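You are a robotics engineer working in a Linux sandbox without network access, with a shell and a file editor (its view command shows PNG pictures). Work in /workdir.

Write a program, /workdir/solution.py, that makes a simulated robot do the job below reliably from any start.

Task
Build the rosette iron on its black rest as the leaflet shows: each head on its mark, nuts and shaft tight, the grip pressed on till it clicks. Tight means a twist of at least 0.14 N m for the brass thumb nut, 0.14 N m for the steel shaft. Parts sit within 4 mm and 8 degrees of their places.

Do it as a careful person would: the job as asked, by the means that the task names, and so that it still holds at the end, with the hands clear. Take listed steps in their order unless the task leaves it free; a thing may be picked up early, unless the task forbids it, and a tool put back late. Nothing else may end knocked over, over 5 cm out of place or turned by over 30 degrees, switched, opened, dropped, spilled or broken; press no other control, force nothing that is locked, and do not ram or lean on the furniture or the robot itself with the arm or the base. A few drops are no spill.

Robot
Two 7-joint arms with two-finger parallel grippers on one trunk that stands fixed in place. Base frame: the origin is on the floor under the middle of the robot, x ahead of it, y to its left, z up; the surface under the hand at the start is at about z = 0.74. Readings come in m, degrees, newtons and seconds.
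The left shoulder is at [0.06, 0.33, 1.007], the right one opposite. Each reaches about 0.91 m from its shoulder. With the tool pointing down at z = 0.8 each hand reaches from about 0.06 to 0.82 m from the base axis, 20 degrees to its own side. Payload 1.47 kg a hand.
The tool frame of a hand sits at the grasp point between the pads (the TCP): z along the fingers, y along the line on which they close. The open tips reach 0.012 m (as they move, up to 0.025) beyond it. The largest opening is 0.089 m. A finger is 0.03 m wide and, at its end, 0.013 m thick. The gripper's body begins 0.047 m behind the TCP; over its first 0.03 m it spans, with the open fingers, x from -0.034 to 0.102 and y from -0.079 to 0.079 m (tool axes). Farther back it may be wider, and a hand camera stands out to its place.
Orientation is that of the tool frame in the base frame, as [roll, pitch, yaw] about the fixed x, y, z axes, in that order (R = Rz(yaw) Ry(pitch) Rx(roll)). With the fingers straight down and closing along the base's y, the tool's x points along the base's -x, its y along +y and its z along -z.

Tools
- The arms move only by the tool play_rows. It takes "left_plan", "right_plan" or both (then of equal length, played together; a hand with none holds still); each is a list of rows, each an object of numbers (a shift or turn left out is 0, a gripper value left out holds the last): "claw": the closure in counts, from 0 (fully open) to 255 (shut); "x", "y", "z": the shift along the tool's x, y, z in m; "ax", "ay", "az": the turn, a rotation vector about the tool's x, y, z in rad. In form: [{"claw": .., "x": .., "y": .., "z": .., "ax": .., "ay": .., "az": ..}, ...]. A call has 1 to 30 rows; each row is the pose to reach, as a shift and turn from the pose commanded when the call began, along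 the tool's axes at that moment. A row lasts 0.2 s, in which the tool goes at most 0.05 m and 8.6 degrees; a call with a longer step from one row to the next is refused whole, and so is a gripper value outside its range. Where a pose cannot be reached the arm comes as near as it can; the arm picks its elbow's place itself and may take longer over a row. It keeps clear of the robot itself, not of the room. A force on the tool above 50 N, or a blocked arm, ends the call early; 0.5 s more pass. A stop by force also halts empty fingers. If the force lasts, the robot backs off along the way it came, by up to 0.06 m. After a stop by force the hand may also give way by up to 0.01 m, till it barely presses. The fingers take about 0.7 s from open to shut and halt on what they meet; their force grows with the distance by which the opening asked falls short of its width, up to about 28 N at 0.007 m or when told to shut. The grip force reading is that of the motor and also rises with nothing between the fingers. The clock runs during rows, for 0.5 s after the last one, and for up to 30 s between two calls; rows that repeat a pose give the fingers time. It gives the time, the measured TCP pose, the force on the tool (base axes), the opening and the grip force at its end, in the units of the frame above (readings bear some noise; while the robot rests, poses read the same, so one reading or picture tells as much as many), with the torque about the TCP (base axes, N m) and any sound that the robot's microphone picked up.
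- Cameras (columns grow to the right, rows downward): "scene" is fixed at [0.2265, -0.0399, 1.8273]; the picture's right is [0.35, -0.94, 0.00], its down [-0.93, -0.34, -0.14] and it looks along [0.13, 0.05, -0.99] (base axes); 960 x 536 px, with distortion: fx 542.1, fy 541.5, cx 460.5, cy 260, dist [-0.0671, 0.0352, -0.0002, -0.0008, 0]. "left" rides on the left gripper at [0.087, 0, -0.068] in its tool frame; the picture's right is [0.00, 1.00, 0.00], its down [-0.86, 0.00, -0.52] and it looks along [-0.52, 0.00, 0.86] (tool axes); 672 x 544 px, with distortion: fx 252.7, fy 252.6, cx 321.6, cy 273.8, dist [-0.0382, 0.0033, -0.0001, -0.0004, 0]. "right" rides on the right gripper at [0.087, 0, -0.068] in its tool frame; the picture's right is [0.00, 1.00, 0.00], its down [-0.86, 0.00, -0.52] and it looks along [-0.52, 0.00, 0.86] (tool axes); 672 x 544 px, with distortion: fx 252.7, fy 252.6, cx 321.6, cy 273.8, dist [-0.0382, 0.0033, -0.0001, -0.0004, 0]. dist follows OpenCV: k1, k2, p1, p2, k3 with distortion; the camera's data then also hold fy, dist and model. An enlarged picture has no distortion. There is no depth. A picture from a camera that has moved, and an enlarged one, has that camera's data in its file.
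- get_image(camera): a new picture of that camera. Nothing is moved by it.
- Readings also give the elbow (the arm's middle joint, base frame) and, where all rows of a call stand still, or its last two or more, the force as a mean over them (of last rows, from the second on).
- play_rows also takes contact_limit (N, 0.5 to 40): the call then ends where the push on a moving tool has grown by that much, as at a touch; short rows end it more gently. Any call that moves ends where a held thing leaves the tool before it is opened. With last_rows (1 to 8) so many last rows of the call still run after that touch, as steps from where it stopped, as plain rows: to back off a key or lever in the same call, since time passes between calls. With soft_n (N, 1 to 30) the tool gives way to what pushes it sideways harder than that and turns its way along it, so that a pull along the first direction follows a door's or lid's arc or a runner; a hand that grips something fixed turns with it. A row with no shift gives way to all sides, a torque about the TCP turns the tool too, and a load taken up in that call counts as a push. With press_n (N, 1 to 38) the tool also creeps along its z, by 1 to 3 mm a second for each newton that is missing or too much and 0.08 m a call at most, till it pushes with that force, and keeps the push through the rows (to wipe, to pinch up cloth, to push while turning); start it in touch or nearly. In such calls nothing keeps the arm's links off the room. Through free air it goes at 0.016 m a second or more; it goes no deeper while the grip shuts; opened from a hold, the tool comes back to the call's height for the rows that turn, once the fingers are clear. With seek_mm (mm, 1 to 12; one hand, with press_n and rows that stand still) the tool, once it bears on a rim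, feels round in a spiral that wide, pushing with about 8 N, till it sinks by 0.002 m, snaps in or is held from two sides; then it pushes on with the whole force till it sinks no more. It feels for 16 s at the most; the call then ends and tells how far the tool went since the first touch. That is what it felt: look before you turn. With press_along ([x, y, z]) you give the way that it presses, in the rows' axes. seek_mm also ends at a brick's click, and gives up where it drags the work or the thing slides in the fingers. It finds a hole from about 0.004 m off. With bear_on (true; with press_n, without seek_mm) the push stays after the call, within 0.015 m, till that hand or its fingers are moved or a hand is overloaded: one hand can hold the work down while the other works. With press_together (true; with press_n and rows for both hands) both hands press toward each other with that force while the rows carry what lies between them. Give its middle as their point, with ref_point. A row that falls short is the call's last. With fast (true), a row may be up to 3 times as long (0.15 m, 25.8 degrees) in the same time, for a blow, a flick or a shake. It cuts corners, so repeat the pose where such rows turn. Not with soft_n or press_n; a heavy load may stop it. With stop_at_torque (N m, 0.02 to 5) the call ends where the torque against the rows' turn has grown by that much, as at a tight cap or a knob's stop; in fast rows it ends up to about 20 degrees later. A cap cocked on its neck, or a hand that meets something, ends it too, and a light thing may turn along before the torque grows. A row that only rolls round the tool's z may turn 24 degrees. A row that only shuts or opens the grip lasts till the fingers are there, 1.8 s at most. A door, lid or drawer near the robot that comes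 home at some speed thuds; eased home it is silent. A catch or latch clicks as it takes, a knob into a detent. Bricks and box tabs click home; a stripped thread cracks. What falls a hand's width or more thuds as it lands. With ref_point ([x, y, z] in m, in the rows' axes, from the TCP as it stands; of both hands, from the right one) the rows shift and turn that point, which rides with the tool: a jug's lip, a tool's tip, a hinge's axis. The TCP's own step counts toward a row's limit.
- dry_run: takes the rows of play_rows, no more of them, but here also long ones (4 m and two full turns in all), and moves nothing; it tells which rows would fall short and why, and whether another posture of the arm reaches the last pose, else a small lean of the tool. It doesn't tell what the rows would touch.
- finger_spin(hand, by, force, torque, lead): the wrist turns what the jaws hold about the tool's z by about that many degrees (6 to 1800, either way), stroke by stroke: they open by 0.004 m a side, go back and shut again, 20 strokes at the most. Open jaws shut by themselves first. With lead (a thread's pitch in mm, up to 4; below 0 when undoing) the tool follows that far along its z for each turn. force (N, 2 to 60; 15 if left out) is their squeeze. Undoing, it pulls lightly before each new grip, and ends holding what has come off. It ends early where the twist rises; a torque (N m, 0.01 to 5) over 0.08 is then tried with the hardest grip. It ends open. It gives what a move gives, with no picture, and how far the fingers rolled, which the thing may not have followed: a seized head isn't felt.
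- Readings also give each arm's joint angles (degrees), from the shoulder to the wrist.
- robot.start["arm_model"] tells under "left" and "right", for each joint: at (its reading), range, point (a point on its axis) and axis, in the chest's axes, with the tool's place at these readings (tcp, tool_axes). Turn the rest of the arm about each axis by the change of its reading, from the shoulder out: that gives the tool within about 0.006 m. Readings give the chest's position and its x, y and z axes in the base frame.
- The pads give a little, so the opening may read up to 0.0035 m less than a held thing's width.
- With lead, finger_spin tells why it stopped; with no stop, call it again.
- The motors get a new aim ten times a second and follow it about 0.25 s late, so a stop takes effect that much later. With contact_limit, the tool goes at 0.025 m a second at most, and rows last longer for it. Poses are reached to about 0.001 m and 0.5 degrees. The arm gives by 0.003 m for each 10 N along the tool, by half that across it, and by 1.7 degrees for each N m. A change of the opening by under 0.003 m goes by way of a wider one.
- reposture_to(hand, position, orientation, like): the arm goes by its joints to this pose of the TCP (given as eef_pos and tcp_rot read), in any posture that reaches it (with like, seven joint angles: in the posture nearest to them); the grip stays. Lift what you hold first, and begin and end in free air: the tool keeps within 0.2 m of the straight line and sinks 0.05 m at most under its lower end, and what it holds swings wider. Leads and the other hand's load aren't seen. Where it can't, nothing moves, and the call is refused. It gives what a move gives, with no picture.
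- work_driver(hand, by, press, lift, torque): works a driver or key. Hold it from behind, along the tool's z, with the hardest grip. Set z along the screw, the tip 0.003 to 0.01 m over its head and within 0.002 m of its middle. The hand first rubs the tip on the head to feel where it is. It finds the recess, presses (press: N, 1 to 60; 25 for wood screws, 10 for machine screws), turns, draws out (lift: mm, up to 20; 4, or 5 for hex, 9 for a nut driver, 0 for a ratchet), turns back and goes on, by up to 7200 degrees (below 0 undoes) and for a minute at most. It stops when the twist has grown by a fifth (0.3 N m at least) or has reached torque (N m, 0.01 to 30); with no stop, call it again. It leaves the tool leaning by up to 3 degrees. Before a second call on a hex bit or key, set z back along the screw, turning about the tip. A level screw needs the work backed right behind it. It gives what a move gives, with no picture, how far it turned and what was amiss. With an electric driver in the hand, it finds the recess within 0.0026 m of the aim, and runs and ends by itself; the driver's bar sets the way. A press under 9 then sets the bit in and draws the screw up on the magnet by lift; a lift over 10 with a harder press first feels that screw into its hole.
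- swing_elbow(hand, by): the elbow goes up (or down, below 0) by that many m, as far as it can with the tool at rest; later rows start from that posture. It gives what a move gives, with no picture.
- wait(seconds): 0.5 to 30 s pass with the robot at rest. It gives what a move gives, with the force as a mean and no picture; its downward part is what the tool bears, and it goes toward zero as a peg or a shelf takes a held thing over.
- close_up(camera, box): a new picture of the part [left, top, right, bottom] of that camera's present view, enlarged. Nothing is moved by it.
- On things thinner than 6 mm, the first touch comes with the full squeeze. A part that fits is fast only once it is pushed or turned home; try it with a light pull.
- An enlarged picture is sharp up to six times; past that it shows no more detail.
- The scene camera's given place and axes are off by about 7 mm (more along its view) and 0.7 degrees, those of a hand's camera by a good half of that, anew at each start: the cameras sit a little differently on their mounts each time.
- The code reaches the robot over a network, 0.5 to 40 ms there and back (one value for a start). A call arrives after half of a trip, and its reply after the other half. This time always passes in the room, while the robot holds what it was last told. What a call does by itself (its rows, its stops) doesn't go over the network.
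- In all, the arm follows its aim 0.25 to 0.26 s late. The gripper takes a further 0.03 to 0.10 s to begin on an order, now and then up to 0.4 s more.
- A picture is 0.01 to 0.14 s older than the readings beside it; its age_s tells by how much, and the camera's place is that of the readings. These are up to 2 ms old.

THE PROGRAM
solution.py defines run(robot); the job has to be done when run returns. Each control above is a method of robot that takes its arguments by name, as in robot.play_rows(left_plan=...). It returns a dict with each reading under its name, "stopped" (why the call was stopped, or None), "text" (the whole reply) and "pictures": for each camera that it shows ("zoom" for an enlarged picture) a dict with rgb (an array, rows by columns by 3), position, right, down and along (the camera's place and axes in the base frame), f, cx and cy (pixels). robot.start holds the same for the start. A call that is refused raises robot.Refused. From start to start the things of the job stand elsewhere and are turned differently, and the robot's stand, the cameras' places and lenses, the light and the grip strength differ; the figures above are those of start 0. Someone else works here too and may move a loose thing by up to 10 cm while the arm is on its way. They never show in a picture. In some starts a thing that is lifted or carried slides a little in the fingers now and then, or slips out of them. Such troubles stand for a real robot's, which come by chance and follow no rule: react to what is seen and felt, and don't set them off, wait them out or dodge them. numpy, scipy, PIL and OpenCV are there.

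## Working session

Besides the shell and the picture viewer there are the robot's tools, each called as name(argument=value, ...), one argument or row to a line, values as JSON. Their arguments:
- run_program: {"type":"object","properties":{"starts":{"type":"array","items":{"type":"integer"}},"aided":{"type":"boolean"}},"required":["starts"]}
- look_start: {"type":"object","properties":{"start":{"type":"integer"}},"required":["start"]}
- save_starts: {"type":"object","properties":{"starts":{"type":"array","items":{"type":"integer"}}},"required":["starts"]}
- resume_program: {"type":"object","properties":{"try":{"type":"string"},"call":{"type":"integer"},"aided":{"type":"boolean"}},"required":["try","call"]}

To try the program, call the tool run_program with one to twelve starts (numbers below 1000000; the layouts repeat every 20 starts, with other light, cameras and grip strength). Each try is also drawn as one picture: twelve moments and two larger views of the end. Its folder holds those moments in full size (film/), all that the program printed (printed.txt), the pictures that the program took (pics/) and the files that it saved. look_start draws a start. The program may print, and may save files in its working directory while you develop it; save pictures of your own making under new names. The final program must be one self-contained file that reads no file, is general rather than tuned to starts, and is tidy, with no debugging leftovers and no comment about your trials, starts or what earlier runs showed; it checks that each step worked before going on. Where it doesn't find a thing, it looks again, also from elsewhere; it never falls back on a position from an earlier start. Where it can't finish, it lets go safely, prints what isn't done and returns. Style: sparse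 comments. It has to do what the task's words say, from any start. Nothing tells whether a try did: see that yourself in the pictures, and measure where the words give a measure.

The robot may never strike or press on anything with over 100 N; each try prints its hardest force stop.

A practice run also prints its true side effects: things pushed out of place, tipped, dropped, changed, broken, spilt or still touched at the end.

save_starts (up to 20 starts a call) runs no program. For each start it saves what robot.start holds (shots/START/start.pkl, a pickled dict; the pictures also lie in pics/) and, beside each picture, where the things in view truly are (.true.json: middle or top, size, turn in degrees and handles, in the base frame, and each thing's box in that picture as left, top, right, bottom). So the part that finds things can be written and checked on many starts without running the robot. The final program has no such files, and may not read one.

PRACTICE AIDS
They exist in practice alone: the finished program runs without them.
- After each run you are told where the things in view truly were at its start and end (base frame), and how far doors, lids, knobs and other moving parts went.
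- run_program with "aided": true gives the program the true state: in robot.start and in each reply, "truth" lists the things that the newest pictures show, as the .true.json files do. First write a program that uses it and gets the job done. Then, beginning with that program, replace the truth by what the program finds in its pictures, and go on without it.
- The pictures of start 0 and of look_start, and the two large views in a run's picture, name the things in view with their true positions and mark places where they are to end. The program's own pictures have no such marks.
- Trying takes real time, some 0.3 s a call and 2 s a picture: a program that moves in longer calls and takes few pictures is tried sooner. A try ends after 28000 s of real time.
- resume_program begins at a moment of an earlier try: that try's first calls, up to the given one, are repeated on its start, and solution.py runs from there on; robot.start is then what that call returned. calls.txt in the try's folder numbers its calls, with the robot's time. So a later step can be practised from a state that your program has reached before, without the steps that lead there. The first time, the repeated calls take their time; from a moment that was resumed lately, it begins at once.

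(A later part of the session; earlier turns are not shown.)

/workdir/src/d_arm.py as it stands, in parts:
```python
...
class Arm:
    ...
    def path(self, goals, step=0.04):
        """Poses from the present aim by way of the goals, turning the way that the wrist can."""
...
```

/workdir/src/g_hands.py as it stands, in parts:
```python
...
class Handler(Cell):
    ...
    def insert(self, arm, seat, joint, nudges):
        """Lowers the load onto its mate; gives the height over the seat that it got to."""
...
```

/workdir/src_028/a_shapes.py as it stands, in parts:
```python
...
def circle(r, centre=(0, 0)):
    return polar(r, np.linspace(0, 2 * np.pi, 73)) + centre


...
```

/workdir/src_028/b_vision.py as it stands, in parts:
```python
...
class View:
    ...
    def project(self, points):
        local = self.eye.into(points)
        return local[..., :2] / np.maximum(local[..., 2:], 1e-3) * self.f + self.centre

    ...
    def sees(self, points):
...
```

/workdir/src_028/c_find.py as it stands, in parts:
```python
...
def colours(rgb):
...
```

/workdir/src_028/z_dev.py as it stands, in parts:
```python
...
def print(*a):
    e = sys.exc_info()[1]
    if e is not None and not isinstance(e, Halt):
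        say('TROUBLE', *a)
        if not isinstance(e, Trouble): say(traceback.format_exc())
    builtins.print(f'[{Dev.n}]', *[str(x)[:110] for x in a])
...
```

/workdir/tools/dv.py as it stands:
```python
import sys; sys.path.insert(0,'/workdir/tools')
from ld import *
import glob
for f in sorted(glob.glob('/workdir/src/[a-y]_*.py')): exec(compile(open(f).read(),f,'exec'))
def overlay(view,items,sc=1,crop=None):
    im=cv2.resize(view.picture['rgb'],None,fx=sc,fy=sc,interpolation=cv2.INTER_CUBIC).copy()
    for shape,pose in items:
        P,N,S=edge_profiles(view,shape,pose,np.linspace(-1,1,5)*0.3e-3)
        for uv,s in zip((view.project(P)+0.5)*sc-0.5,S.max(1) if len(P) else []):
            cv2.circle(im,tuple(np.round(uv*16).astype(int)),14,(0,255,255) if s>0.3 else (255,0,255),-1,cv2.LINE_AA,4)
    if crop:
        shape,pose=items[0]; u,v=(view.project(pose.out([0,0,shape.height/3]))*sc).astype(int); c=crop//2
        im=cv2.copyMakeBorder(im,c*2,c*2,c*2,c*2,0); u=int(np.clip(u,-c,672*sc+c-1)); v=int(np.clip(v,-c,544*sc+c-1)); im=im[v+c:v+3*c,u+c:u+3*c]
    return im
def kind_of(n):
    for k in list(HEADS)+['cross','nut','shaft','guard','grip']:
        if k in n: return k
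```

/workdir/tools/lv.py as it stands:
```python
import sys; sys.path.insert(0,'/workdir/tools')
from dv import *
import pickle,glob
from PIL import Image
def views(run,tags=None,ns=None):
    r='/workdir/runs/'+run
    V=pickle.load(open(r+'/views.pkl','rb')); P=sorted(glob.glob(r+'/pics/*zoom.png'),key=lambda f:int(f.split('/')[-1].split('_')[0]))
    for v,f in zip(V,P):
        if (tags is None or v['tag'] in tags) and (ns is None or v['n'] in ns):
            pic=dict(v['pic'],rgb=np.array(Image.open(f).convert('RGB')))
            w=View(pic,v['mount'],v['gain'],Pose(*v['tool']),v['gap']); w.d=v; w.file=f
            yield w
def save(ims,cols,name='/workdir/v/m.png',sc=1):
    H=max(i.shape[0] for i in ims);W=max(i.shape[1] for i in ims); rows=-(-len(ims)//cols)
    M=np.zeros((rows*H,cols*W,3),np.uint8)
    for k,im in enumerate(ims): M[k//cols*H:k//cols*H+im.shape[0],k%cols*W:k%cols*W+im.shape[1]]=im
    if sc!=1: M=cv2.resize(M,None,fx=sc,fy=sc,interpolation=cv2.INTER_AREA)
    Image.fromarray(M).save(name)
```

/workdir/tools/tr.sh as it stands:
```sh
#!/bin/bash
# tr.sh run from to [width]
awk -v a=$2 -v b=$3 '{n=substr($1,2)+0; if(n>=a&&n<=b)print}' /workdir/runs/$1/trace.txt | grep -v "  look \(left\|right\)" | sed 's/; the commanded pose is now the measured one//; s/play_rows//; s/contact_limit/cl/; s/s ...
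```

```bash
cd /workdir && grep -n "stock\|CAL" runs/029_start92/trace.txt | cut -c1-330 | head -60; cat src/c_find.py
```

```text
27:[26 36] CAL [ 0.83 -0.2  -1.9 ] [ 0.07 -0.37  0.04] [449.6  90.2 748.9] yaw -0.0 tilt 0.0 rms 0.08
32:[30 42]   stock None 0 shaft 0.585 -0.143 t0 1.48
37:[34 49]   stock None 0 shaft 0.585 -0.143 t0 1.48
42:[38 56]   stock None 0 shaft 0.584 -0.142 t0 1.28, cross 0.474 -0.154 t0 1.92, guard 0.701 -0.183 t6 1.39
45:[40 61]   stock None 0 shaft 0.584 -0.142 t0 1.28, cross 0.474 -0.154 t0 1.92, guard 0.701 -0.183 t6 1.39, grip 0.334 -0.161 t1 1.39
67:[61 88] CAL [-1.1  -4.94 -2.84] [-0.07 -0.07 -0.52] [449.7  89.8 748.4] yaw 0.0 tilt 0.0 rms 0.094
72:[65 94]   stock None 0 shaft 0.584 -0.142 t0 1.28, cross 0.474 -0.154 t0 1.92, guard 0.701 -0.183 t6 1.39, grip 0.334 -0.161 t1 1.39, nut 0.597 0.080 t0 2.00
76:[68 99]   stock None 0 shaft 0.584 -0.142 t0 1.28, cross 0.474 -0.154 t0 1.92, guard 0.701 -0.183 t6 1.39, grip 0.334 -0.161 t1 1.39, nut 0.600 0.080 t0 2.00, flower 0.612 0.190 t0 1.49, nut 0.568 0.040 t0 1.87
81:[72 106]   stock None 0 shaft 0.584 -0.142 t0 1.28, cross 0.474 -0.154 t0 1.92, guard 0.701 -0.183 t6 1.39, grip 0.334 -0.161 t1 1.39, nut 0.600 0.080 t0 2.00, flower 0.612 0.190 t0 1.49, nut 0.568 0.040 t0 1.87, star 0.582 0.385 t1 1.59
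86:[76 112]   stock None 0 shaft 0.584 -0.142 t0 1.28, cross 0.474 -0.154 t0 1.92, guard 0.701 -0.183 t6 1.39, grip 0.334 -0.161 t1 1.39, nut 0.600 0.080 t0 2.00, flower 0.612 0.190 t0 1.49, nut 0.568 0.040 t0 1.87, star 0.582 0.385 t1 1.59, wheel 0.386 0.333 t1 1.60, heart 0.364 0.477 t0 1.57
92:[80 120]   stock None 0 shaft 0.584 -0.142 t0 1.28, cross 0.474 -0.154 t0 1.92, guard 0.701 -0.183 t6 1.39, grip 0.334 -0.161 t1 1.39, nut 0.599 0.080 t0 2.00, flower 0.611 0.190 t0 1.60, nut 0.568 0.040 t0 1.87, star 0.582 0.385 t1 1.59, wheel 0.386 0.333 t1 1.60, heart 0.364 0.477 t0 1.57
127:[104 158]   stock None 0 shaft 0.584 -0.142 t0 1.28, cross 0.474 -0.154 t0 1.92, guard 0.701 -0.183 t6 1.39, grip 0.334 -0.161 t1 1.39, nut 0.599 0.080 t0 2.00, nut 0.568 0.040 t0 1.87, star 0.582 0.385 t1 1.59, wheel 0.386 0.334 t1 1.52, heart 0.364 0.477 t0 1.57
158:[124 194]   stock None 0 shaft 0.584 -0.142 t0 1.28, cross 0.474 -0.154 t0 1.92, guard 0.701 -0.183 t6 1.39, grip 0.334 -0.161 t1 1.39, nut 0.599 0.080 t0 2.00, nut 0.568 0.040 t0 1.87, star 0.582 0.385 t1 1.58, heart 0.364 0.477 t0 1.57
185:[140 224]   stock None 0 shaft 0.584 -0.142 t0 1.28, cross 0.474 -0.154 t0 1.92, guard 0.701 -0.183 t6 1.39, grip 0.334 -0.161 t1 1.39, nut 0.599 0.080 t0 2.00, nut 0.568 0.040 t0 1.87, heart 0.364 0.478 t0 1.68
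218:[162 267]   stock None 0 shaft 0.586 -0.143 t0 1.42, cross 0.475 -0.155 t0 1.96, guard 0.701 -0.183 t6 1.39, grip 0.334 -0.161 t1 1.39, nut 0.599 0.080 t0 2.00, nut 0.568 0.040 t0 1.87
256:[185 307]   stock None 0 shaft 0.586 -0.143 t0 1.42, guard 0.701 -0.183 t6 1.39, grip 0.334 -0.161 t1 1.39, nut 0.600 0.078 t0 2.00, nut 0.569 0.039 t0 2.00
359:[265 460]   stock None 0 shaft 0.586 -0.143 t0 1.42, guard 0.701 -0.183 t6 1.39, grip 0.334 -0.161 t1 1.39, nut 0.600 0.078 t0 2.00
443:[331 601]   stock nut 0 
449:[335 607]   stock nut 0 
455:[339 613]   stock nut 0 
461:[343 620]   stock nut 0 
469:[349 630]   stock nut 0 
473:[351 633]   stock nut 0 
478:[354 637]   stock nut 0 
482:[356 640]   stock nut 0 
489:[361 649]   stock nut 0 
495:[365 655]   stock nut 0 
499:[367 659]   stock nut 0 
505:[371 664]   stock nut 0 
512:[376 672]   stock nut 0 
518:[380 677]   stock nut 0 
522:[382 680]   stock nut 0 
528:[386 684]   stock nut 0 
535:[391 692]   stock nut 0 
539:[393 696]   stock nut 0 
545:[397 703]   stock nut 0 
549:[399 706]   stock nut 0 
558:[406 715]   stock nut 0 
563:[409 719]   stock nut 0 
569:[413 724]   stock nut 0 
575:[417 729]   stock nut 0 
585:[423 738]   stock nut 0 
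590:[426 742]   stock nut 0 
596:[430 748]   stock nut 0 
600:[432 753]   stock nut 0 
609:[439 765]   stock nut 0 
615:[443 770]   stock nut 0 
621:[447 775]   stock nut 0 
627:[451 780]   stock nut 0 
633:[455 788]   stock nut 0 
639:[459 794]   stock nut 0 
643:[461 798]   stock nut 0 
647:[463 802]   stock nut 0 
656:[470 812]   stock nut 0 
662:[474 817]   stock nut 0 
668:[478 823]   stock nut 0 
674:[482 828]   stock nut 0 
680:[486 834]   stock nut 0 
686:[490 840]   stock nut 0 
692:[494 846]   stock nut 0 


# ---------------------------------------------------------------- finding things

class Grid:
    """A level raster over the bench; rows run along y, columns along x."""

    def __init__(self, low, high, step):
        self.low, self.step = np.array(low[:2], float), step
        self.shape = tuple(np.maximum(np.ceil((np.array(high[:2]) - self.low) / step), 1).astype(int)[::-1])

    def points(self, z):
        rows, columns = np.indices(self.shape)
        return np.dstack([self.place(np.dstack([columns, rows])), np.full(self.shape, z)])

    def place(self, cells):
        return self.low + np.asarray(cells) * self.step

    def cell(self, places):
        return (np.asarray(places)[..., :2] - self.low) / self.step

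    def read(self, image, places):
        cells = np.clip(np.round(self.cell(places)).astype(int), 0, np.array(self.shape[::-1]) - 1)
        return image[cells[..., 1], cells[..., 0]]

    def draw(self, view, z):
        """The view as seen from straight above at height z, and where it is valid."""
        points = self.points(z)
        seen = cv2.resize(view.sees(points[1::3, 1::3]).astype(np.uint8), self.shape[::-1])
        return view.sample(view.rgb, points), cv2.erode(seen, np.ones((5, 5))) > 0


def footprint(view, low, high, step):
    corners = view.on_plane(np.array([[0, 0], [0, 1], [1, 0], [1, 1]]) * view.size, BENCH)[:, :2]
    low, high = np.maximum(corners.min(0), low), np.minimum(corners.max(0), high)
    return Grid(low, np.maximum(high, low + 0.15), step)


def disc(size):
    return cv2.getStructuringElement(cv2.MORPH_ELLIPSE, (int(size) | 1,) * 2)


def tidy(mask, opening, closing):
    mask = cv2.morphologyEx(mask.astype(np.uint8), cv2.MORPH_OPEN, disc(opening))
    return cv2.morphologyEx(mask, cv2.MORPH_CLOSE, disc(closing))


def blobs(mask, grid):
    """(centre, area in mm², outline) of each patch."""
    found = []
    for line in cv2.findContours(mask, cv2.RETR_EXTERNAL, cv2.CHAIN_APPROX_NONE)[0]:
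        m = cv2.moments(line)
        if m['m00'] > 4:
            centre = grid.place([m['m10'] / m['m00'], m['m01'] / m['m00']])
            found.append((centre, m['m00'] * (grid.step / MM) ** 2, grid.place(line[:, 0])))
    return found


def wood_balance(rgb):
    """Channel gains that give the bench its usual tone."""
    r, g, b = rgb[::3, ::3].reshape(-1, 3).T + 1.0
    wood = (r > 60) & (r < 250) & (g < 0.96 * r) & (g > 0.68 * r) & (b < 0.83 * g) & (b > 0.48 * g)
    if wood.mean() < 0.03:
        return np.ones(3)
    return np.array([1, 0.82 / np.median(g[wood] / r[wood]), 0.56 / np.median(b[wood] / r[wood])])


def colours(rgb):
    hue, sat, val = cv2.split(cv2.cvtColor(cv2.GaussianBlur(rgb, (0, 0), 0.7), cv2.COLOR_RGB2HSV))
    wood = (hue > 30) & (hue < 41) & (sat > 0.22) & (sat < 0.68) & (val > 45)
    usual = (np.median(hue[wood]), np.median(val[wood])) if wood.mean() > 0.05 else (35.5, 190)
    hue = wrap(hue + 35.5 - usual[0])
    gleam = (sat > 0.3) & (val > 190) & (hue > np.where(val > 1.35 * usual[1], 38.3, 40.5))
    glare = (sat > 0.17) & (val > 170) & (hue < 17 + val / 17.5)
    return {
        'wood': wood,
        'green': (hue > 105) & (hue < 175) & (sat > 0.12) & (val > 25),
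        'blue': (hue < -120) & (hue > -165) & (sat > 0.3) & (val > 35),
        'white': (sat < np.where((hue > 105) & (hue < 175), 0.1, 0.21)) & (val > 75),
        'red': (np.abs(hue - 5) < 14) & (sat > 0.5) & (val > 60),
        'brass': (hue < 62) & (((hue > 40.5) & (sat > 0.72) & (val > 55)) | gleam),
        'orange': (hue > 8) & (((hue < 21 + 18 * sat) & (sat > 0.5) & (val > 45)) | glare),
    }


def find_rest(view):
    """The rest's pose, from four red marks on the corners of a square, or None."""
    z = POCKETS
    grid = footprint(view, [0.1, -0.6], [0.9, 0.6], 1.5 * MM)
    rgb, seen = grid.draw(view, z)
    marks = np.array([c for c, area, _ in blobs(tidy(colours(rgb)['red'] & seen, 1, 5), grid) if 450 < area < 2400])
    for a in marks:
        for b in marks:
            middle, half = (a + b) / 2, (a - b) / 2
            others = middle + np.outer([1, -1], [-half[1], half[0]])
            if abs(np.hypot(*half) - 56.6 * MM) < 4 * MM and distances(marks, others).min(0).max() < 7 * MM:
                yaw = np.arctan2(half[1], half[0]) / DEG + 45
                starts = [upright([*middle, z], yaw + quarter) for quarter in (0, 90, 180, 270)]
                pose, score = best_fit([view], MARKS, starts, (5, 5, 8, 1, 1, 2), keep=1)
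                return upright([*view.on_plane(view.project(pose.p), z)], pose.yaw) if score > 0.45 else None
    return None


def calibrate(views):
    """The camera's true seat on the hand and the rest's pose, from views of the marks at several turns."""
    corners = np.array([seat.p for seat in SEATS.values()])
    sightings = []
    for view in views:
        rest = find_rest(view)
        if rest is not None:
            pose = fit([view], MARKS, rest, (9, 9, 9, 2, 2, 3))[0]
            sightings.append((view, view.project(pose.out(corners)), rest))
    if len(sightings) < 4:
        raise Trouble('the marks were not seen well enough to set the camera')

    def errors(x):
        found, places = [], upright(x[6:9], x[9]).out(corners)
        for view, pixels, _ in sightings:
            view.remount(x[:6])
            found.append((view.on_plane(pixels, x[8]) - places)[:, :2].ravel() / (0.1 * MM))
        return np.concatenate(found + [x[:3] / (8 * MM), x[3:6] / DEG, [(x[8] - POCKETS) / (0.1 * MM)]])

    rest = sightings[0][2]
    x = least_squares(errors, np.r_[np.zeros(6), rest.p, rest.yaw], x_scale=[MM] * 9 + [1]).x
    x = least_squares(errors, x, x_scale=[MM] * 9 + [1], loss='soft_l1', f_scale=2).x
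    return x[:6], upright(x[6:9], x[9]), np.sqrt(np.mean(errors(x)[:-7] ** 2)) * 0.1 * MM


class Search:
    """Looks for loose parts in one view."""

    # colour, (height, radius) of the discs that show it, least share
    DISCS = {'nut': ('brass', [(8, 10)], 0.22), 'guard': ('orange', [(9, 26)], 0.6),
             'grip': ('orange', [(20, 9), (42, 12), (66, 13), (78, 9)], 0.45),
             'shaft': ('glint', [(17, 12), (59, 7), (105, 4)], 0.07)}

    def __init__(self, view, bench):
        self.view, self.grid = view, footprint(view, bench.low, bench.high, 2 * MM)
        self.tones = {name: mask.astype(np.float32) for name, mask in colours(view.rgb).items()}
        width = max(5, 9 * MM * view.f / (view.eye.p[2] - BENCH))
        glint = cv2.morphologyEx(greyness(view.rgb), cv2.MORPH_TOPHAT, np.ones((int(width),) * 2))
        self.tones['glint'] = np.clip(glint / 25 - 0.4, 0, 1)
        marks = view.silhouettes([Thing(kind, bench.rest * seat) for kind, seat in SEATS.items()])
        self.tones['orange'] *= 1 - self.tones['red'] * marks
        self.seen = view.sees(self.grid.points(BENCH + 4 * MM))
        self.on_rest = bench.on_rest(self.grid.points(0))
        self.ground = self.tone('wood', 0) + self.tone('green', 0) > 0.5
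        self.paper = np.zeros(self.grid.shape, np.uint8)
        behind = self.grid.points(0)[..., 0] > bench.rest.p[0] + 0.09
        white = tidy(tidy((self.tone('white', 0) > 0.5) & behind, 1, 3), 19, 31)
        for line in cv2.findContours(white, cv2.RETR_EXTERNAL, cv2.CHAIN_APPROX_SIMPLE)[0]:
            if cv2.contourArea(line) * self.grid.step ** 2 > 0.06 ** 2:
                cv2.fillConvexPoly(self.paper, cv2.convexHull(line), 1)
        self.open = self.seen & (cv2.dilate(self.paper, disc(7)) == 0)
        self.spectra = {}

    def tone(self, name, z):
        return self.view.sample(self.tones[name], self.grid.points(BENCH + 4 * MM + z))

    def hide(self, tone, things):
        solid = [thing for thing in things if tone == 'glint' or not thing.shape.period]
        self.tones[tone] *= 1 - self.view.silhouettes(solid)

    def peaks(self, score, least, radius, count, apart=12 * MM):
        rows, columns = np.nonzero((score >= cv2.dilate(score, disc(9))) & (score > least) & self.open)
        found = []
        for k in np.argsort(-score[rows, columns]):
            place = self.grid.place([columns[k], rows[k]])
            ring = circle(radius + 10 * MM, place)
            seen = self.grid.read(self.seen, ring)
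            if seen.mean() > 0.4 and self.grid.read(self.ground, ring)[seen].mean() > 0.25:
                if all(np.hypot(*(place - other)) > apart for other, _ in found):
                    found.append((place, (rows[k], columns[k])))
            if len(found) == count:
                break
        return found

    def spectrum(self, z):
        if z not in self.spectra:
            fine = Grid(self.grid.low, self.grid.place(self.grid.shape[::-1]), MM)
            rgb, seen = fine.draw(self.view, BENCH + 5 * MM + z)
            field = cv2.GaussianBlur(edge_field(rgb, 0.7)[..., :2] * seen[..., None], (0, 0), 1.1)[::2, ::2]
            size = [cv2.getOptimalDFTSize(n + 34) for n in self.grid.shape]
            self.spectra[z] = cv2.dft(np.pad(field, [(0, a - b) for a, b in zip(size + [2], field.shape)]))
        return self.spectra[z]

    def by_outline(self, kind, count):
        shape = SHAPES[kind]
        edges = shape.edges[shape.edges[:, 2] == shape.edges[0, 2]]
        spectrum = self.spectrum(edges[0, 2])
        yaws = np.arange(0, shape.period, 3 if kind == 'cross' else 6)
        maps = []
        for yaw in yaws:
            spots = upright([0, 0, 0], yaw).out(edges[:, :3])[:, :2] / self.grid.step
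            doubled = -polar(1, 2 * (np.arctan2(edges[:, 4], edges[:, 3]) + yaw * DEG)) / len(edges)
            pattern = np.zeros_like(spectrum)
            for corner in np.ndindex(2, 2):
                cells = np.floor(spots).astype(int) + corner
                np.add.at(pattern, (cells[:, 1], cells[:, 0]), doubled * (1 - np.abs(spots - cells)).prod(1)[:, None])
            likeness = cv2.idft(cv2.mulSpectrums(spectrum, cv2.dft(pattern), 0, conjB=True), flags=cv2.DFT_SCALE)
            maps.append(likeness[:self.grid.shape[0], :self.grid.shape[1], 0])
        which = np.argmax(maps, 0)
        return [upright([*place, BENCH + 5 * MM], yaws[which[cell]])
                for place, cell in self.peaks(np.max(maps, 0), 0.12, shape.reach, count)]

    def by_colour(self, kind, count):
        tone, discs, least = self.DISCS[kind]
        shares = []
        for z, r in discs:
            layer = self.tone(tone, z * MM)
            shares.append(cv2.filter2D(layer, -1, disc(r) / disc(r).sum()))
        share = np.maximum(np.prod(shares, 0), 0) ** (1 / len(discs))
        return [upright([*place, BENCH + 4 * MM]) for place, _ in self.peaks(share, least, SHAPES[kind].reach, count)]

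    def tangles(self, known, count):
        """Places with edges in all directions that no known thing accounts for."""
        field = self.view.edge_field()[..., :2] * (1 - self.view.silhouettes(known))[..., None]
        field = field * (np.linalg.norm(field, axis=2, keepdims=True) > 0.3)
        sigma = 8 * MM * self.view.f / (self.view.eye.p[2] - BENCH)
        smooth = cv2.GaussianBlur(np.dstack([field, np.linalg.norm(field, axis=2)]), (0, 0), sigma)
        self.tones['tangle'] = smooth[..., 2] - np.linalg.norm(smooth[..., :2], axis=2)
        return [place for place, _ in self.peaks(self.tone('tangle', 12 * MM), 0.03, 0.04, count, 0.035)]

    def patches(self, tone, known, count):
        """Places of this colour that no known thing accounts for."""
        self.hide(tone, known)
        share = cv2.GaussianBlur(self.tone(tone, 10 * MM), (0, 0), 7)
        return [place for place, _ in self.peaks(share, 0.03 if tone == 'glint' else 0.25, 0.04, count, 0.035)]

    def share(self, tone, thing):
        """How much of the thing's middle part shows this colour."""
        axis = np.linspace(0.3, 0.8, 4)[:, None, None] * thing.shape.height * UP
        spots = thing.pose.out(axis) + lattice(np.eye(3), 3, 3, 0, step=MM) * thing.shape.profile[:, 1].max() / (5 * MM)
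        return self.view.sample(self.tones[tone], spots).mean()

    def belief(self, thing):
        """Above 1 where such a part is taken to lie."""
        belief = match(self.view, thing.shape, thing.pose) / PARTS[thing.kind].least
        if thing.kind == 'nut':
            brass = self.share('brass', thing)
            belief = min(max(belief, brass / 0.27), brass / 0.1, belief / 0.45, 2.0)
            belief *= self.share('orange', thing) < 0.35
        if thing.kind in ('grip', 'guard'):
            belief = min(belief, self.share('orange', thing) / 0.3)
        if thing.kind == 'shaft' and thing.pose.tilt > 30:
            belief = min(belief, self.share('glint', thing) / 0.06)
        return belief * (self.share('blue', thing) < 0.3)

    def guesses(self, kind, count):
        return self.by_colour(kind, count) if kind in self.DISCS else self.by_outline(kind, count)
```

View /workdir/runs/029_start81/film.png

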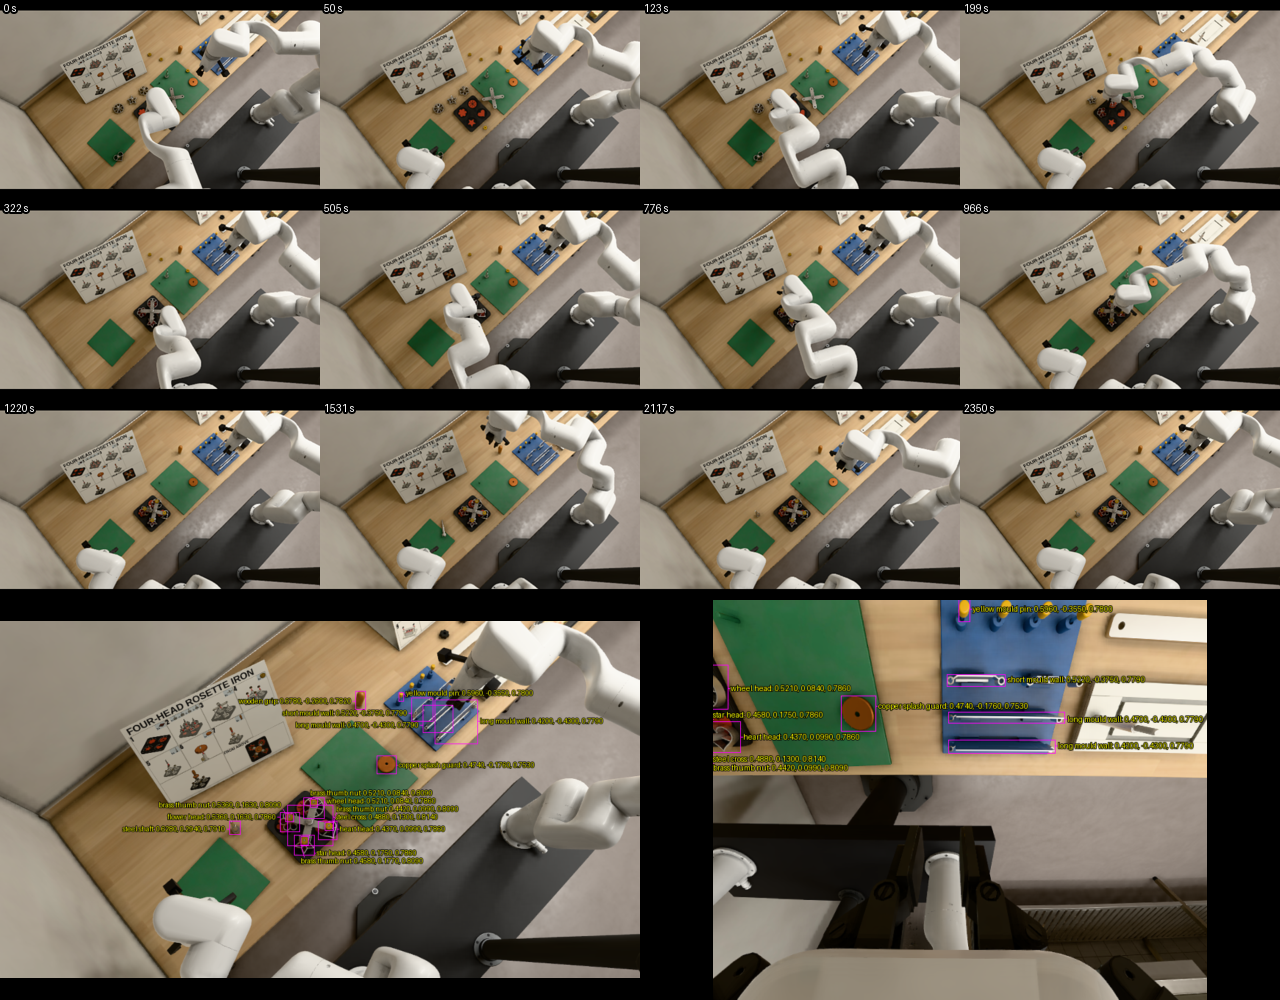

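```bash
cd /workdir && tools/tr.sh 029_start81 455 560 230
```

```text
[455 951] r 2 [460.8 100. 828.2] [-180.0, -0.1, -103.0] F [-0.1, 0.0, -0.1] Mz -0.03 gap 0.0311 q [19, 36, 33, 97, -24, 54, 165] 
[456 953] r 7 [461.1 100.5 827.8] [179.9, -0.2, 4.8] F [-0.3, 0.6, 0.9] Mz 0.02 gap 0.0311 q [6, 45, 53, 96, -41, 60, 67] 
[457 958] r 29 {'stop_at_torque': 0.2} [461.3 99.2 827.3] [180.0, -0.3, -53.9] F [-0.2, 0.7, 0.7] Mz -0.07 gap 0.0213 q [13, 39, 42, 96, -31, 56, 120] stop 18 : the torque grew by the amount asked
[458 959] r 2 [461.2 99.2 827.2] [179.9, -0.3, -53.9] F [-0.3, 0.8, 0.4] Mz -0.02 gap 0.0312 q [13, 39, 42, 96, -31, 56, 120] 
[459 963] r 16 {'stop_at_torque': 0.2} [460.4 100.5 826.1] [179.9, 0.0, -79.3] F [0.8, -1.2, 0.7] Mz -0.08 gap 0.0203 q [17, 37, 36, 97, -26, 55, 143] stop 13 : the torque grew by the amount asked
[460 964] r 2 [460.2 100.8 826.2] [179.9, 0.0, -79.3] F [-0.6, 0.3, 0.2] Mz 0.01 gap 0.03 q [17, 37, 36, 97, -26, 55, 143] 
[461 964] HEAD heart r 0.1 []
[462 966] r 4 [459.5 100.8 857.5] [179.9, 0.0, -79.3] F [-0.1, 0.3, -0.3] Mz -0.03 gap 0.03 q [17, 34, 37, 96, -24, 58, 141] 
[462 966] DONE heart nut cpu 151
[462 966] STEP place shaft
[463 969] r 9 [609.8 -40.6 998. ] [-179.8, 0.0, -89.7] F [0.6, -0.1, -0.6] Mz 0.02 gap 0.03 q [6, 34, 34, 70, -18, 81, 127] 
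[464 969] stock None 0 guard 0.474 -0.176 t0 1.68, grip 0.678 -0.262 t3 1.54, shaft 0.611 -0.081 t0 1.31
[465 972] r 6 [611.4 -80.5 881. ] [-179.8, 0.1, -90.2] F [-0.7, 0.5, -0.7] Mz 0.0 gap 0.0354 q [-1, 34, 33, 89, -20, 62, 127] 
[466 972] measure shaft [610.8 -81.5 748.3] yaw 0.0 tilt 0.0 score 0.44 
[467 974] r 3 [611.9 -81.2 884.2] [-179.8, 0.1, -90.2] F [0.2, -0.1, 0.1] Mz -0.01 gap 0.0354 q [-1, 34, 33, 89, -20, 62, 126] 
[468 978] r 19 {'cl': 4} [609.8 -81.5 811.9] [-179.9, 0.0, -89.7] F [0.5, 0.5, 0.0] Mz -0.03 gap 0.0354 q [1, 39, 29, 93, -23, 54, 128] 
[469 980] r 1 [609.6 -81.7 811.8] [-179.9, 0.0, -89.7] F [-0.1, -0.5, 1.2] Mz 0.0 gap 0.013 q [1, 39, 29, 93, -23, 54, 128] 
[469 980] picked right shaft [-0.2 -0. 63.5] yaw -89.7 tilt 180.0 lean 0
[470 983] r 13 [500.2 139.6 924. ] [179.9, 0.2, -59.7] F [0.4, -1.0, -2.5] Mz 0.01 gap 0.0075 q [22, 43, 39, 71, -26, 75, 120] 
[471 984] r 3 [500.1 139.6 924. ] [179.9, 0.2, -59.7] F [0.8, -1.1, -2.9] Mz 0.01 gap 0.0075 q [22, 43, 39, 71, -26, 75, 120] 
[472 984] prior [-0.2 -0. 63.5] yaw -89.7 tilt 180.0
[472 984] hold shaft [-0.1 0.5 69.9] yaw -89.6 tilt 179.3 score 0.71 
[472 984] locate cross False [500.4 141. 794.9] yaw 0.2 tilt 0.0 score 0.02 
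[472 984] TROUBLE the shaft on the cross: the shaft has shifted in the fingers
[473 986] r 1 [500.1 139.6 923.9] [179.9, 0.3, -59.7] F [0.4, -1.2, -4.1] Mz 0.01 gap 0.0075 q [22, 43, 39, 71, -26, 75, 120] 
[474 991] r 10 [475.4 -58.6 869.1] [179.8, 0.2, -57.0] F [0.3, -0.2, -1.5] Mz 0.0 gap 0.007 q [-11, 17, 46, 119, -16, 51, 101] 
[475 991] prior [-0.1 0.5 69.9] yaw -89.6 tilt 179.3
[475 991] hold shaft [ 9.7 -0.5 113.5] yaw -88.4 tilt 170.6 score 0.66 
[476 996] r 7 [478.2 -68. 912.5] [179.8, 9.3, -56.9] F [-0.7, 0.9, -0.9] Mz -0.01 gap 0.007 q [-17, 12, 48, 116, 0, 56, 87] 
[477 996] prior [ 9.7 -0.5 113.5] yaw -88.4 tilt 170.6
[477 996] hold shaft [ 4.1 -0.9 121.7] yaw -88.7 tilt 177.8 score 1.21 
[478 1000] r 5 [473.8 -61.1 920. ] [179.9, 2.2, -56.9] F [-0.1, -0.1, -0.2] Mz -0.02 gap 0.007 q [-13, 11, 48, 116, -7, 57, 94] 
[479 1000] prior [ 4.1 -0.9 121.7] yaw -88.7 tilt 177.8
[479 1000] hold shaft [ 4. -0.9 121.6] yaw -88.7 tilt 177.8 score 1.20 
[480 1007] r 30 {'cl': 3} [473.7 -60.8 869. ] [-180.0, 2.2, -56.9] F [0.0, 0.6, -0.3] Mz 0.01 gap 0.007 q [-12, 16, 47, 120, -13, 50, 99] stop 29 : TOUCH got
[481 1008] r 1 [473. -61.7 868.9] [-180.0, 2.2, -56.9] F [0.1, 0.3, -0.4] Mz 0.01 gap 0.0248 q [-12, 16, 47, 120, -13, 50, 98] 
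[482 1009] r 4 [475.1 -62.4 897.4] [-180.0, 2.2, -56.9] F [-0.8, 0.5, 0.4] Mz 0.0 gap 0.0248 q [-14, 13, 48, 118, -9, 54, 96] 
[482 1009] released shaft [474.1 -59.8 747.3] yaw 31.8 tilt 0.5 lean 2
[482 1009] STEP place shaft
[483 1011] r 5 [444.7 -32.9 999.9] [-180.0, -0.1, -43.2] F [0.0, 0.4, 0.6] Mz 0.02 gap 0.0248 q [-13, 3, 52, 109, -3, 69, 83] 
[484 1011] stock None 0 guard 0.474 -0.177 t0 1.86, grip 0.678 -0.262 t3 1.54, shaft 0.474 -0.061 t0 1.26
[485 1014] r 6 [473.2 -61. 884.6] [-180.0, -0.1, -43.2] F [0.8, -0.1, 0.5] Mz 0.01 gap 0.0355 q [-11, 14, 46, 119, -13, 52, 86] 
[486 1014] measure shaft [474.1 -61.2 748.2] yaw 31.8 tilt 0.0 score 0.43 
[487 1016] r 3 [473.4 -61.1 885.8] [-180.0, -0.1, -43.2] F [0.6, -0.1, 1.7] Mz -0.01 gap 0.0355 q [-11, 14, 47, 119, -13, 52, 86] 
[488 1021] r 19 {'cl': 4} [475.3 -61. 810.7] [-180.0, -0.1, -43.2] F [0.0, 0.3, 0.1] Mz 0.01 gap 0.0355 q [-6, 23, 40, 122, -22, 43, 92] 
[489 1022] r 1 [475.2 -61.1 810.8] [179.9, -0.1, -43.2] F [-0.5, 0.4, 0.4] Mz -0.05 gap 0.013 q [-6, 23, 40, 122, -22, 43, 92] 
[489 1022] picked right shaft [-0.9 -0.4 62.6] yaw -75.0 tilt 179.9 lean 0
[490 1025] r 12 [501.3 139.8 921.3] [180.0, 0.1, -29.9] F [-0.7, 0.7, -1.4] Mz 0.02 gap 0.013 q [22, 44, 40, 71, -28, 75, 91] 
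[491 1025] prior [-0.9 -0.4 62.6] yaw -75.0 tilt 179.9
[491 1025] hold shaft [-1.2 -0.1 62.6] yaw -75.0 tilt 179.7 score 1.07 
[491 1025] locate cross False [500.4 141. 794.9] yaw 0.2 tilt 0.0 score 0.03 
[491 1025] insert at [500.4 141. 812.9] yaw 45.0 tilt 0.0
[492 1027] r 3 [501.4 139.9 921.9] [-179.9, 0.1, -29.9] F [0.6, -0.2, -0.1] Mz -0.03 gap 0.013 q [22, 44, 40, 71, -27, 75, 91] 
[493 1031] r 24 {'cl': 3} [502.7 140.9 890.2] [-179.9, 0.0, -30.0] F [1.0, 0.9, 0.6] Mz 0.03 gap 0.013 q [21, 46, 41, 73, -30, 71, 92] stop 19 : TOUCH got
[494 1032] r 8 {'cl': 4} [502.6 140.9 890.1] [-179.6, 0.0, -30.0] F [-0.2, 0.1, -0.3] Mz -0.01 gap 0.013 q [20, 46, 41, 74, -30, 71, 92] stop 4 : TOUCH got
[495 1034] r 8 {'cl': 5} [502.6 140.9 889.9] [-179.4, 0.2, -30.0] F [1.2, 1.0, 0.0] Mz 0.0 gap 0.013 q [20, 45, 41, 74, -29, 70, 92] stop 4 : TOUCH got
[496 1035] r 1 [500.9 140.5 892.6] [-179.6, 0.3, -30.0] F [0.2, -0.6, -0.6] Mz 0.04 gap 0.013 q [20, 45, 41, 74, -29, 71, 92] 
[496 1035] inserted shaft 14.4
[497 1036] r 1 [501.2 141.1 899.8] [-179.6, 0.3, -30.0] F [-0.4, 0.8, -0.7] Mz 0.01 gap 0.013 q [20, 45, 41, 73, -29, 72, 92] 
[498 1037] r 3 [501.2 141.3 921. ] [-179.8, 0.3, -30.0] F [0.0, 0.3, -1.0] Mz 0.02 gap 0.013 q [21, 44, 41, 71, -28, 75, 91] 
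[499 1037] prior [-1.2 -0.1 62.6] yaw -75.0 tilt 179.7
[499 1037] hold shaft [-1. -0.2 62.6] yaw -75.0 tilt 179.6 score 1.11 
[499 1037] locate cross False [500.4 141. 794.9] yaw 0.2 tilt 0.0 score 0.03 
[499 1037] insert at [500.4 141. 812.9] yaw 45.0 tilt 0.0
[500 1039] r 3 [501.2 141.2 920.8] [-179.8, 0.3, -30.0] F [-0.7, 0.4, -1.0] Mz -0.03 gap 0.013 q [21, 44, 41, 71, -28, 75, 91] 
[501 1043] r 23 {'cl': 3} [502.5 139.9 890.2] [-179.7, 0.3, -30.0] F [-0.1, 0.6, -0.5] Mz -0.02 gap 0.013 q [21, 45, 40, 74, -28, 70, 91] stop 19 : TOUCH got
[502 1044] r 8 {'cl': 4} [501.6 140. 890.6] [-179.9, 0.3, -30.0] F [0.8, 0.5, 0.5] Mz 0.01 gap 0.013 q [21, 45, 40, 74, -28, 71, 91] stop 4 : TOUCH got
[503 1046] r 8 {'cl': 5} [501.2 139.9 889.3] [-180.0, 0.3, -30.0] F [-1.1, 0.6, -0.6] Mz -0.03 gap 0.013 q [21, 45, 40, 74, -28, 71, 91] stop 4 : TOUCH got
[504 1046] r 1 [501.1 140.1 893.5] [-179.9, 0.3, -30.0] F [0.8, 0.4, -0.3] Mz -0.01 gap 0.013 q [21, 45, 40, 74, -28, 71, 91] 
[505 1047] r 3 [502.5 140.1 892.9] [-179.9, 0.3, -30.0] F [0.1, -0.5, -1.2] Mz -0.02 gap 0.013 q [21, 45, 39, 73, -28, 71, 91] 
[506 1050] r 9 {'cl': 3} [503.4 140.5 879.1] [-179.9, 0.2, -30.0] F [0.6, 0.3, -0.1] Mz -0.01 gap 0.013 q [21, 46, 39, 74, -28, 69, 91] stop 9 : TOUCH got
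[506 1050] inserted shaft 3.6
[507 1051] r 1 [502.5 139.8 879.1] [-179.9, 0.2, -30.0] F [0.2, 0.1, 0.0] Mz -0.01 gap 0.025 q [21, 46, 39, 75, -28, 69, 91] 
[508 1053] r 6 [502.9 140. 965.3] [-179.9, 0.2, -30.0] F [0.0, 0.1, 0.1] Mz -0.01 gap 0.025 q [24, 42, 39, 64, -25, 81, 89] 
[508 1053] released shaft [502.5 141.4 816.5] yaw 45.0 tilt 0.2 lean 0
[509 1053] TROUBLE the shaft on the cross: the shaft does not sit in its place
[509 1053] STEP place shaft
[510 1057] r 15 [ 419.7 -335.4 1039.9] [180.0, 0.2, -0.1] F [0.7, -0.6, -0.1] Mz -0.02 gap 0.025 q [-23, -24, 18, 127, 8, 76, -8] 
[511 1060] l 11 [ 469.1 158.6 1069.3] [-179.9, -0.3, -29.7] F [-0.4, 0.3, 0.2] Mz 0.02 gap 0.0311 q [8, -7, 13, 108, 2, 79, -8] 
[512 1062] l 3 [ 469.1 158.8 1069.3] [-179.9, -0.3, -29.7] F [-0.2, 0.3, 0.7] Mz 0.02 gap 0.0311 q [8, -7, 13, 108, 2, 79, -8] 
[513 1063] l 3 [ 470.2 162.2 1071.1] [179.7, 0.3, -29.7] F [-0.5, 0.2, 0.7] Mz -0.02 gap 0.0311 q [8, -7, 13, 107, 2, 80, -9] 
[514 1063] stock None 0 guard 0.474 -0.177 t0 1.86, grip 0.678 -0.262 t3 1.54
[515 1065] l 4 [ 481.3 156.2 1011.8] [-179.8, 0.0, -30.1] F [0.2, 1.0, -0.3] Mz -0.01 gap 0.0311 q [8, -4, 14, 114, 1, 70, -8] 
[516 1066] l 3 [ 481.3 156.2 1011.9] [-179.8, 0.0, -30.1] F [-0.1, 0.6, 0.0] Mz 0.02 gap 0.0311 q [8, -4, 14, 114, 1, 70, -8] 
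[517 1066] stock shaft 3 
[517 1066] LOST shaft truth [] known []
[518 1080] l 6 [472.2 90.7 912.8] [-179.8, 0.1, -30.1] F [-0.8, -1.1, -0.5] Mz -0.03 gap 0.0311 q [13, 5, 18, 121, -2, 55, 2] 
[519 1082] l 3 [472.2 90.8 912.9] [-179.8, 0.0, -30.1] F [0.2, -0.4, -1.0] Mz 0.01 gap 0.0311 q [13, 5, 18, 121, -2, 55, 2] 
[520 1082] stock shaft 3 
[520 1082] LOST shaft truth [] known []
[521 1096] l 5 [382.1 112.8 913.1] [180.0, 0.0, -29.8] F [-0.1, -0.2, 0.4] Mz 0.0 gap 0.0311 q [15, -12, 19, 139, 5, 53, 0] 
[522 1097] l 3 [382.2 112.7 913.1] [180.0, 0.0, -29.8] F [0.3, -0.9, 0.1] Mz 0.03 gap 0.0311 q [15, -12, 19, 139, 5, 53, 0] 
[523 1097] stock shaft 3 
[523 1097] LOST shaft truth [] known []
[523 1097] TROUBLE the shaft on the cross: the shaft is not where it was
[523 1097] STEP place shaft
[524 1115] l 12 [ 421. 485.2 1038.4] [179.8, 0.0, 0.0] F [-0.3, 0.1, 0.8] Mz -0.05 gap 0.0311 q [-9, -17, -13, 122, -4, 75, -20] 
[525 1119] r 13 [ 455.4 79.9 1010.5] [-180.0, 0.1, -79.9] F [-0.5, -0.7, 0.1] Mz 0.01 gap 0.025 q [5, 27, 54, 85, -22, 79, 140] 
[526 1120] r 3 [ 455.4 79.7 1010.8] [-180.0, 0.1, -79.9] F [-0.4, -0.6, 0.5] Mz 0.02 gap 0.025 q [5, 27, 54, 85, -22, 79, 140] 
[527 1120] stock shaft 3 
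[527 1120] LOST shaft truth [] known []
[528 1136] r 8 [ 655.9 21. 1012.5] [-179.9, 12.0, -99.9] F [-0.2, -1.0, 0.3] Mz 0.02 gap 0.025 q [8, 48, 42, 50, -22, 81, 138] 
[529 1136] stock shaft 2 
[529 1136] LOST shaft truth [] known []
[530 1148] r 7 [ 652.9 -160.7 1011.1] [-179.9, -0.1, -80.1] F [-0.5, -0.5, -0.7] Mz 0.01 gap 0.025 q [-14, 37, 48, 69, -27, 85, 110] 
[531 1149] r 3 [ 653. -160.4 1011. ] [-179.9, -0.1, -80.1] F [-1.4, -0.6, 0.2] Mz 0.03 gap 0.025 q [-14, 37, 48, 69, -27, 85, 110] 
[532 1150] r 3 [ 655.9 -162.1 1012.5] [-179.9, -0.1, -80.1] F [-0.1, -0.2, 0.2] Mz 0.0 gap 0.025 q [-13, 38, 47, 68, -27, 85, 110] 
[533 1150] stock shaft 1 
[533 1150] LOST shaft truth [] known []
[534 1156] r 8 [ 457.5 -162.8 1016.2] [179.9, 0.2, -79.7] F [0.3, -0.9, -0.2] Mz -0.04 gap 0.025 q [-37, -16, 53, 118, 14, 72, 91] 
[535 1158] r 3 [ 457.7 -162.6 1016.5] [179.9, 0.3, -79.7] F [0.0, 0.2, -0.3] Mz 0.04 gap 0.025 q [-37, -16, 54, 118, 14, 72, 91] 
[536 1159] r 3 [ 455.6 -162. 1011.3] [179.9, -0.2, -80.1] F [0.2, 0.4, -0.3] Mz -0.01 gap 0.025 q [-36, -16, 54, 119, 13, 71, 92] 
[537 1159] stock shaft 0 
[537 1159] LOST shaft truth [] known []
[538 1162] r 10 [498.3 115.1 911.2] [179.9, -0.2, -80.1] F [-0.1, -0.6, -0.2] Mz 0.01 gap 0.025 q [11, 44, 51, 78, -34, 74, 144] 
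[539 1162] stock shaft 0 shaft 0.456 0.073 t125 1.03
[539 1162] LOST shaft truth [] known [([0.426, 0.102, 0.765], 125, np.float64(1.03))]
[540 1172] r 1 [498.9 114.8 915.5] [179.9, -0.1, -80.1] F [0.0, 0.1, -0.4] Mz -0.01 gap 0.025 q [11, 44, 51, 78, -34, 74, 144] 
[541 1176] r reposture_to 0 [ 420.1 -334.5 1039.7] [-179.9, -0.1, 0.0] F [-0.1, -0.4, 0.0] Mz 0.01 gap 0.025 q [0, -23, 0, 128, 0, 75, -1] 
[542 1177] r 3 [ 420.2 -334.5 1039.8] [-180.0, -0.1, 0.0] F [-0.3, 0.8, -0.5] Mz -0.01 gap 0.025 q [0, -23, 0, 128, 0, 75, 0] 
[543 1183] l 12 [395.5 130.2 967.4] [179.8, 0.0, -44.6] F [0.6, 0.7, -0.1] Mz -0.01 gap 0.0311 q [16, -15, 14, 132, 4, 63, -17] 
[544 1184] l 3 [395.4 130.1 967.4] [179.8, 0.0, -44.6] F [0.2, 0.4, 0.8] Mz -0.01 gap 0.0311 q [16, -15, 14, 132, 4, 63, -17] 
[545 1184] stock None 0 guard 0.474 -0.176 t0 1.70, grip 0.676 -0.263 t3 1.20
[546 1186] l 4 [ 403.1 116.7 1013.9] [179.9, 0.0, -44.6] F [-0.5, 0.5, -0.4] Mz 0.02 gap 0.0311 q [16, -14, 14, 124, 4, 70, -16] 
[547 1187] l 3 [ 403.2 116.8 1013.8] [179.8, 0.0, -44.6] F [0.2, 0.1, 0.2] Mz -0.01 gap 0.0311 q [16, -14, 14, 124, 4, 70, -16] 
[548 1187] stock shaft 3 
[548 1187] LOST shaft truth [] known []
[549 1203] l 6 [477.6 98.5 913.6] [179.8, 0.0, -44.6] F [0.7, -1.0, 0.3] Mz 0.01 gap 0.0311 q [15, 5, 14, 120, -1, 55, -15] 
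[550 1203] stock shaft 3 
[550 1203] LOST shaft truth [] known []
[550 1203] TROUBLE the shaft on the cross: the shaft is not where it was
[550 1203] STEP place shaft
[551 1220] l 13 [ 417.7 488.4 1041. ] [180.0, 0.1, 0.2] F [-0.1, 0.1, -0.7] Mz 0.04 gap 0.0311 q [-10, -17, -12, 122, -4, 75, -20] 
[552 1221] l 3 [ 417.7 488.5 1041. ] [-179.9, 0.1, 0.2] F [-0.4, -0.2, 0.2] Mz 0.03 gap 0.0311 q [-10, -17, -12, 122, -4, 75, -20] 
[553 1222] l 3 [ 420.6 484.4 1039.9] [-179.9, 0.1, -0.3] F [-0.2, -1.0, -0.5] Mz 0.01 gap 0.0311 q [-10, -17, -12, 122, -4, 75, -20] 
[554 1225] r 13 [ 453.5 78.8 1013.3] [179.9, 0.2, -79.9] F [0.3, -0.4, -0.8] Mz 0.03 gap 0.025 q [20, 20, 32, 86, -11, 76, 133] 
[555 1226] r 3 [ 453.9 78.7 1013.5] [179.9, 0.3, -79.9] F [-0.4, -1.2, -0.2] Mz -0.01 gap 0.025 q [20, 20, 32, 86, -11, 76, 133] 
[556 1226] stock shaft 3 
[556 1226] LOST shaft truth [] known []
[557 1243] r 8 [ 654.3 23.8 1012.7] [180.0, 12.0, -100.0] F [-0.4, -0.6, -1.0] Mz -0.01 gap 0.025 q [16, 44, 23, 51, -7, 79, 133] 
[558 1244] r 3 [ 654.2 23.8 1012.9] [180.0, 12.0, -100.0] F [0.4, -0.1, 0.3] Mz -0.01 gap 0.025 q [16, 44, 23, 51, -7, 79, 133] 
[559 1244] stock shaft 2 
[559 1244] LOST shaft truth [] known []
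[560 1256] r 7 [ 654.2 -161. 1012.4] [-179.8, 0.0, -80.0] F [0.5, -0.4, 0.9] Mz -0.01 gap 0.025 q [0, 32, 24, 69, -12, 82, 103] 
```

```bash
cd /workdir && cat > /tmp/a.py <<'E'
import sys; sys.path.insert(0,'/workdir/tools')
from lv import *
ims=[]
for w in views('029_start92',['look_over']):
    if w.d['n'] in (30,40,331,335,343,349):
        print(w.d['n'],w.d['hand'],w.gain)
        c=colours(w.rgb)
        im=w.picture['rgb'].copy(); ims.append(im)
        for P in ([0.391,-0.318,0.75],[0.441,-0.306,0.75]):
            u,v=w.project(np.array(P)).astype(int)
            if w.sees(np.array([P]))[0]:
                hsv=cv2.cvtColor(cv2.GaussianBlur(w.rgb,(0,0),0.7),cv2.COLOR_RGB2HSV)
                print('  ',u,v,np.round(np.median(hsv[v-6:v+7,u-6:u+7].reshape(-1,3),0),2),c['brass'][v-6:v+7,u-6:u+7].mean(), 'wood',np.median(hsv[c['wood']],0))
                cv2.circle(im,(u,v),25,(255,0,0),1)
save(ims,3)
E
timeout 200 python3 /tmp/a.py
```

```text
30 right [1.    0.988 0.978]
40 right [1.    0.988 0.978]
   333 434 [ 44.43   0.18 233.6 ] 0.1301775147928994 wood [ 37.578   0.343 181.633]
   398 407 [ 46.98   0.43 212.81] 0.4437869822485207 wood [ 37.578   0.343 181.633]
331 right [1.    0.988 0.978]
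335 right [1.    0.988 0.978]
343 right [1.    0.988 0.978]
   391 189 [ 38.02   0.68 116.93] 0.01775147928994083 wood [ 35.674   0.381 244.518]
   299 196 [35.89  0.83 90.34] 0.33727810650887574 wood [ 35.674   0.381 244.518]
349 left [1.    0.988 0.975]
```

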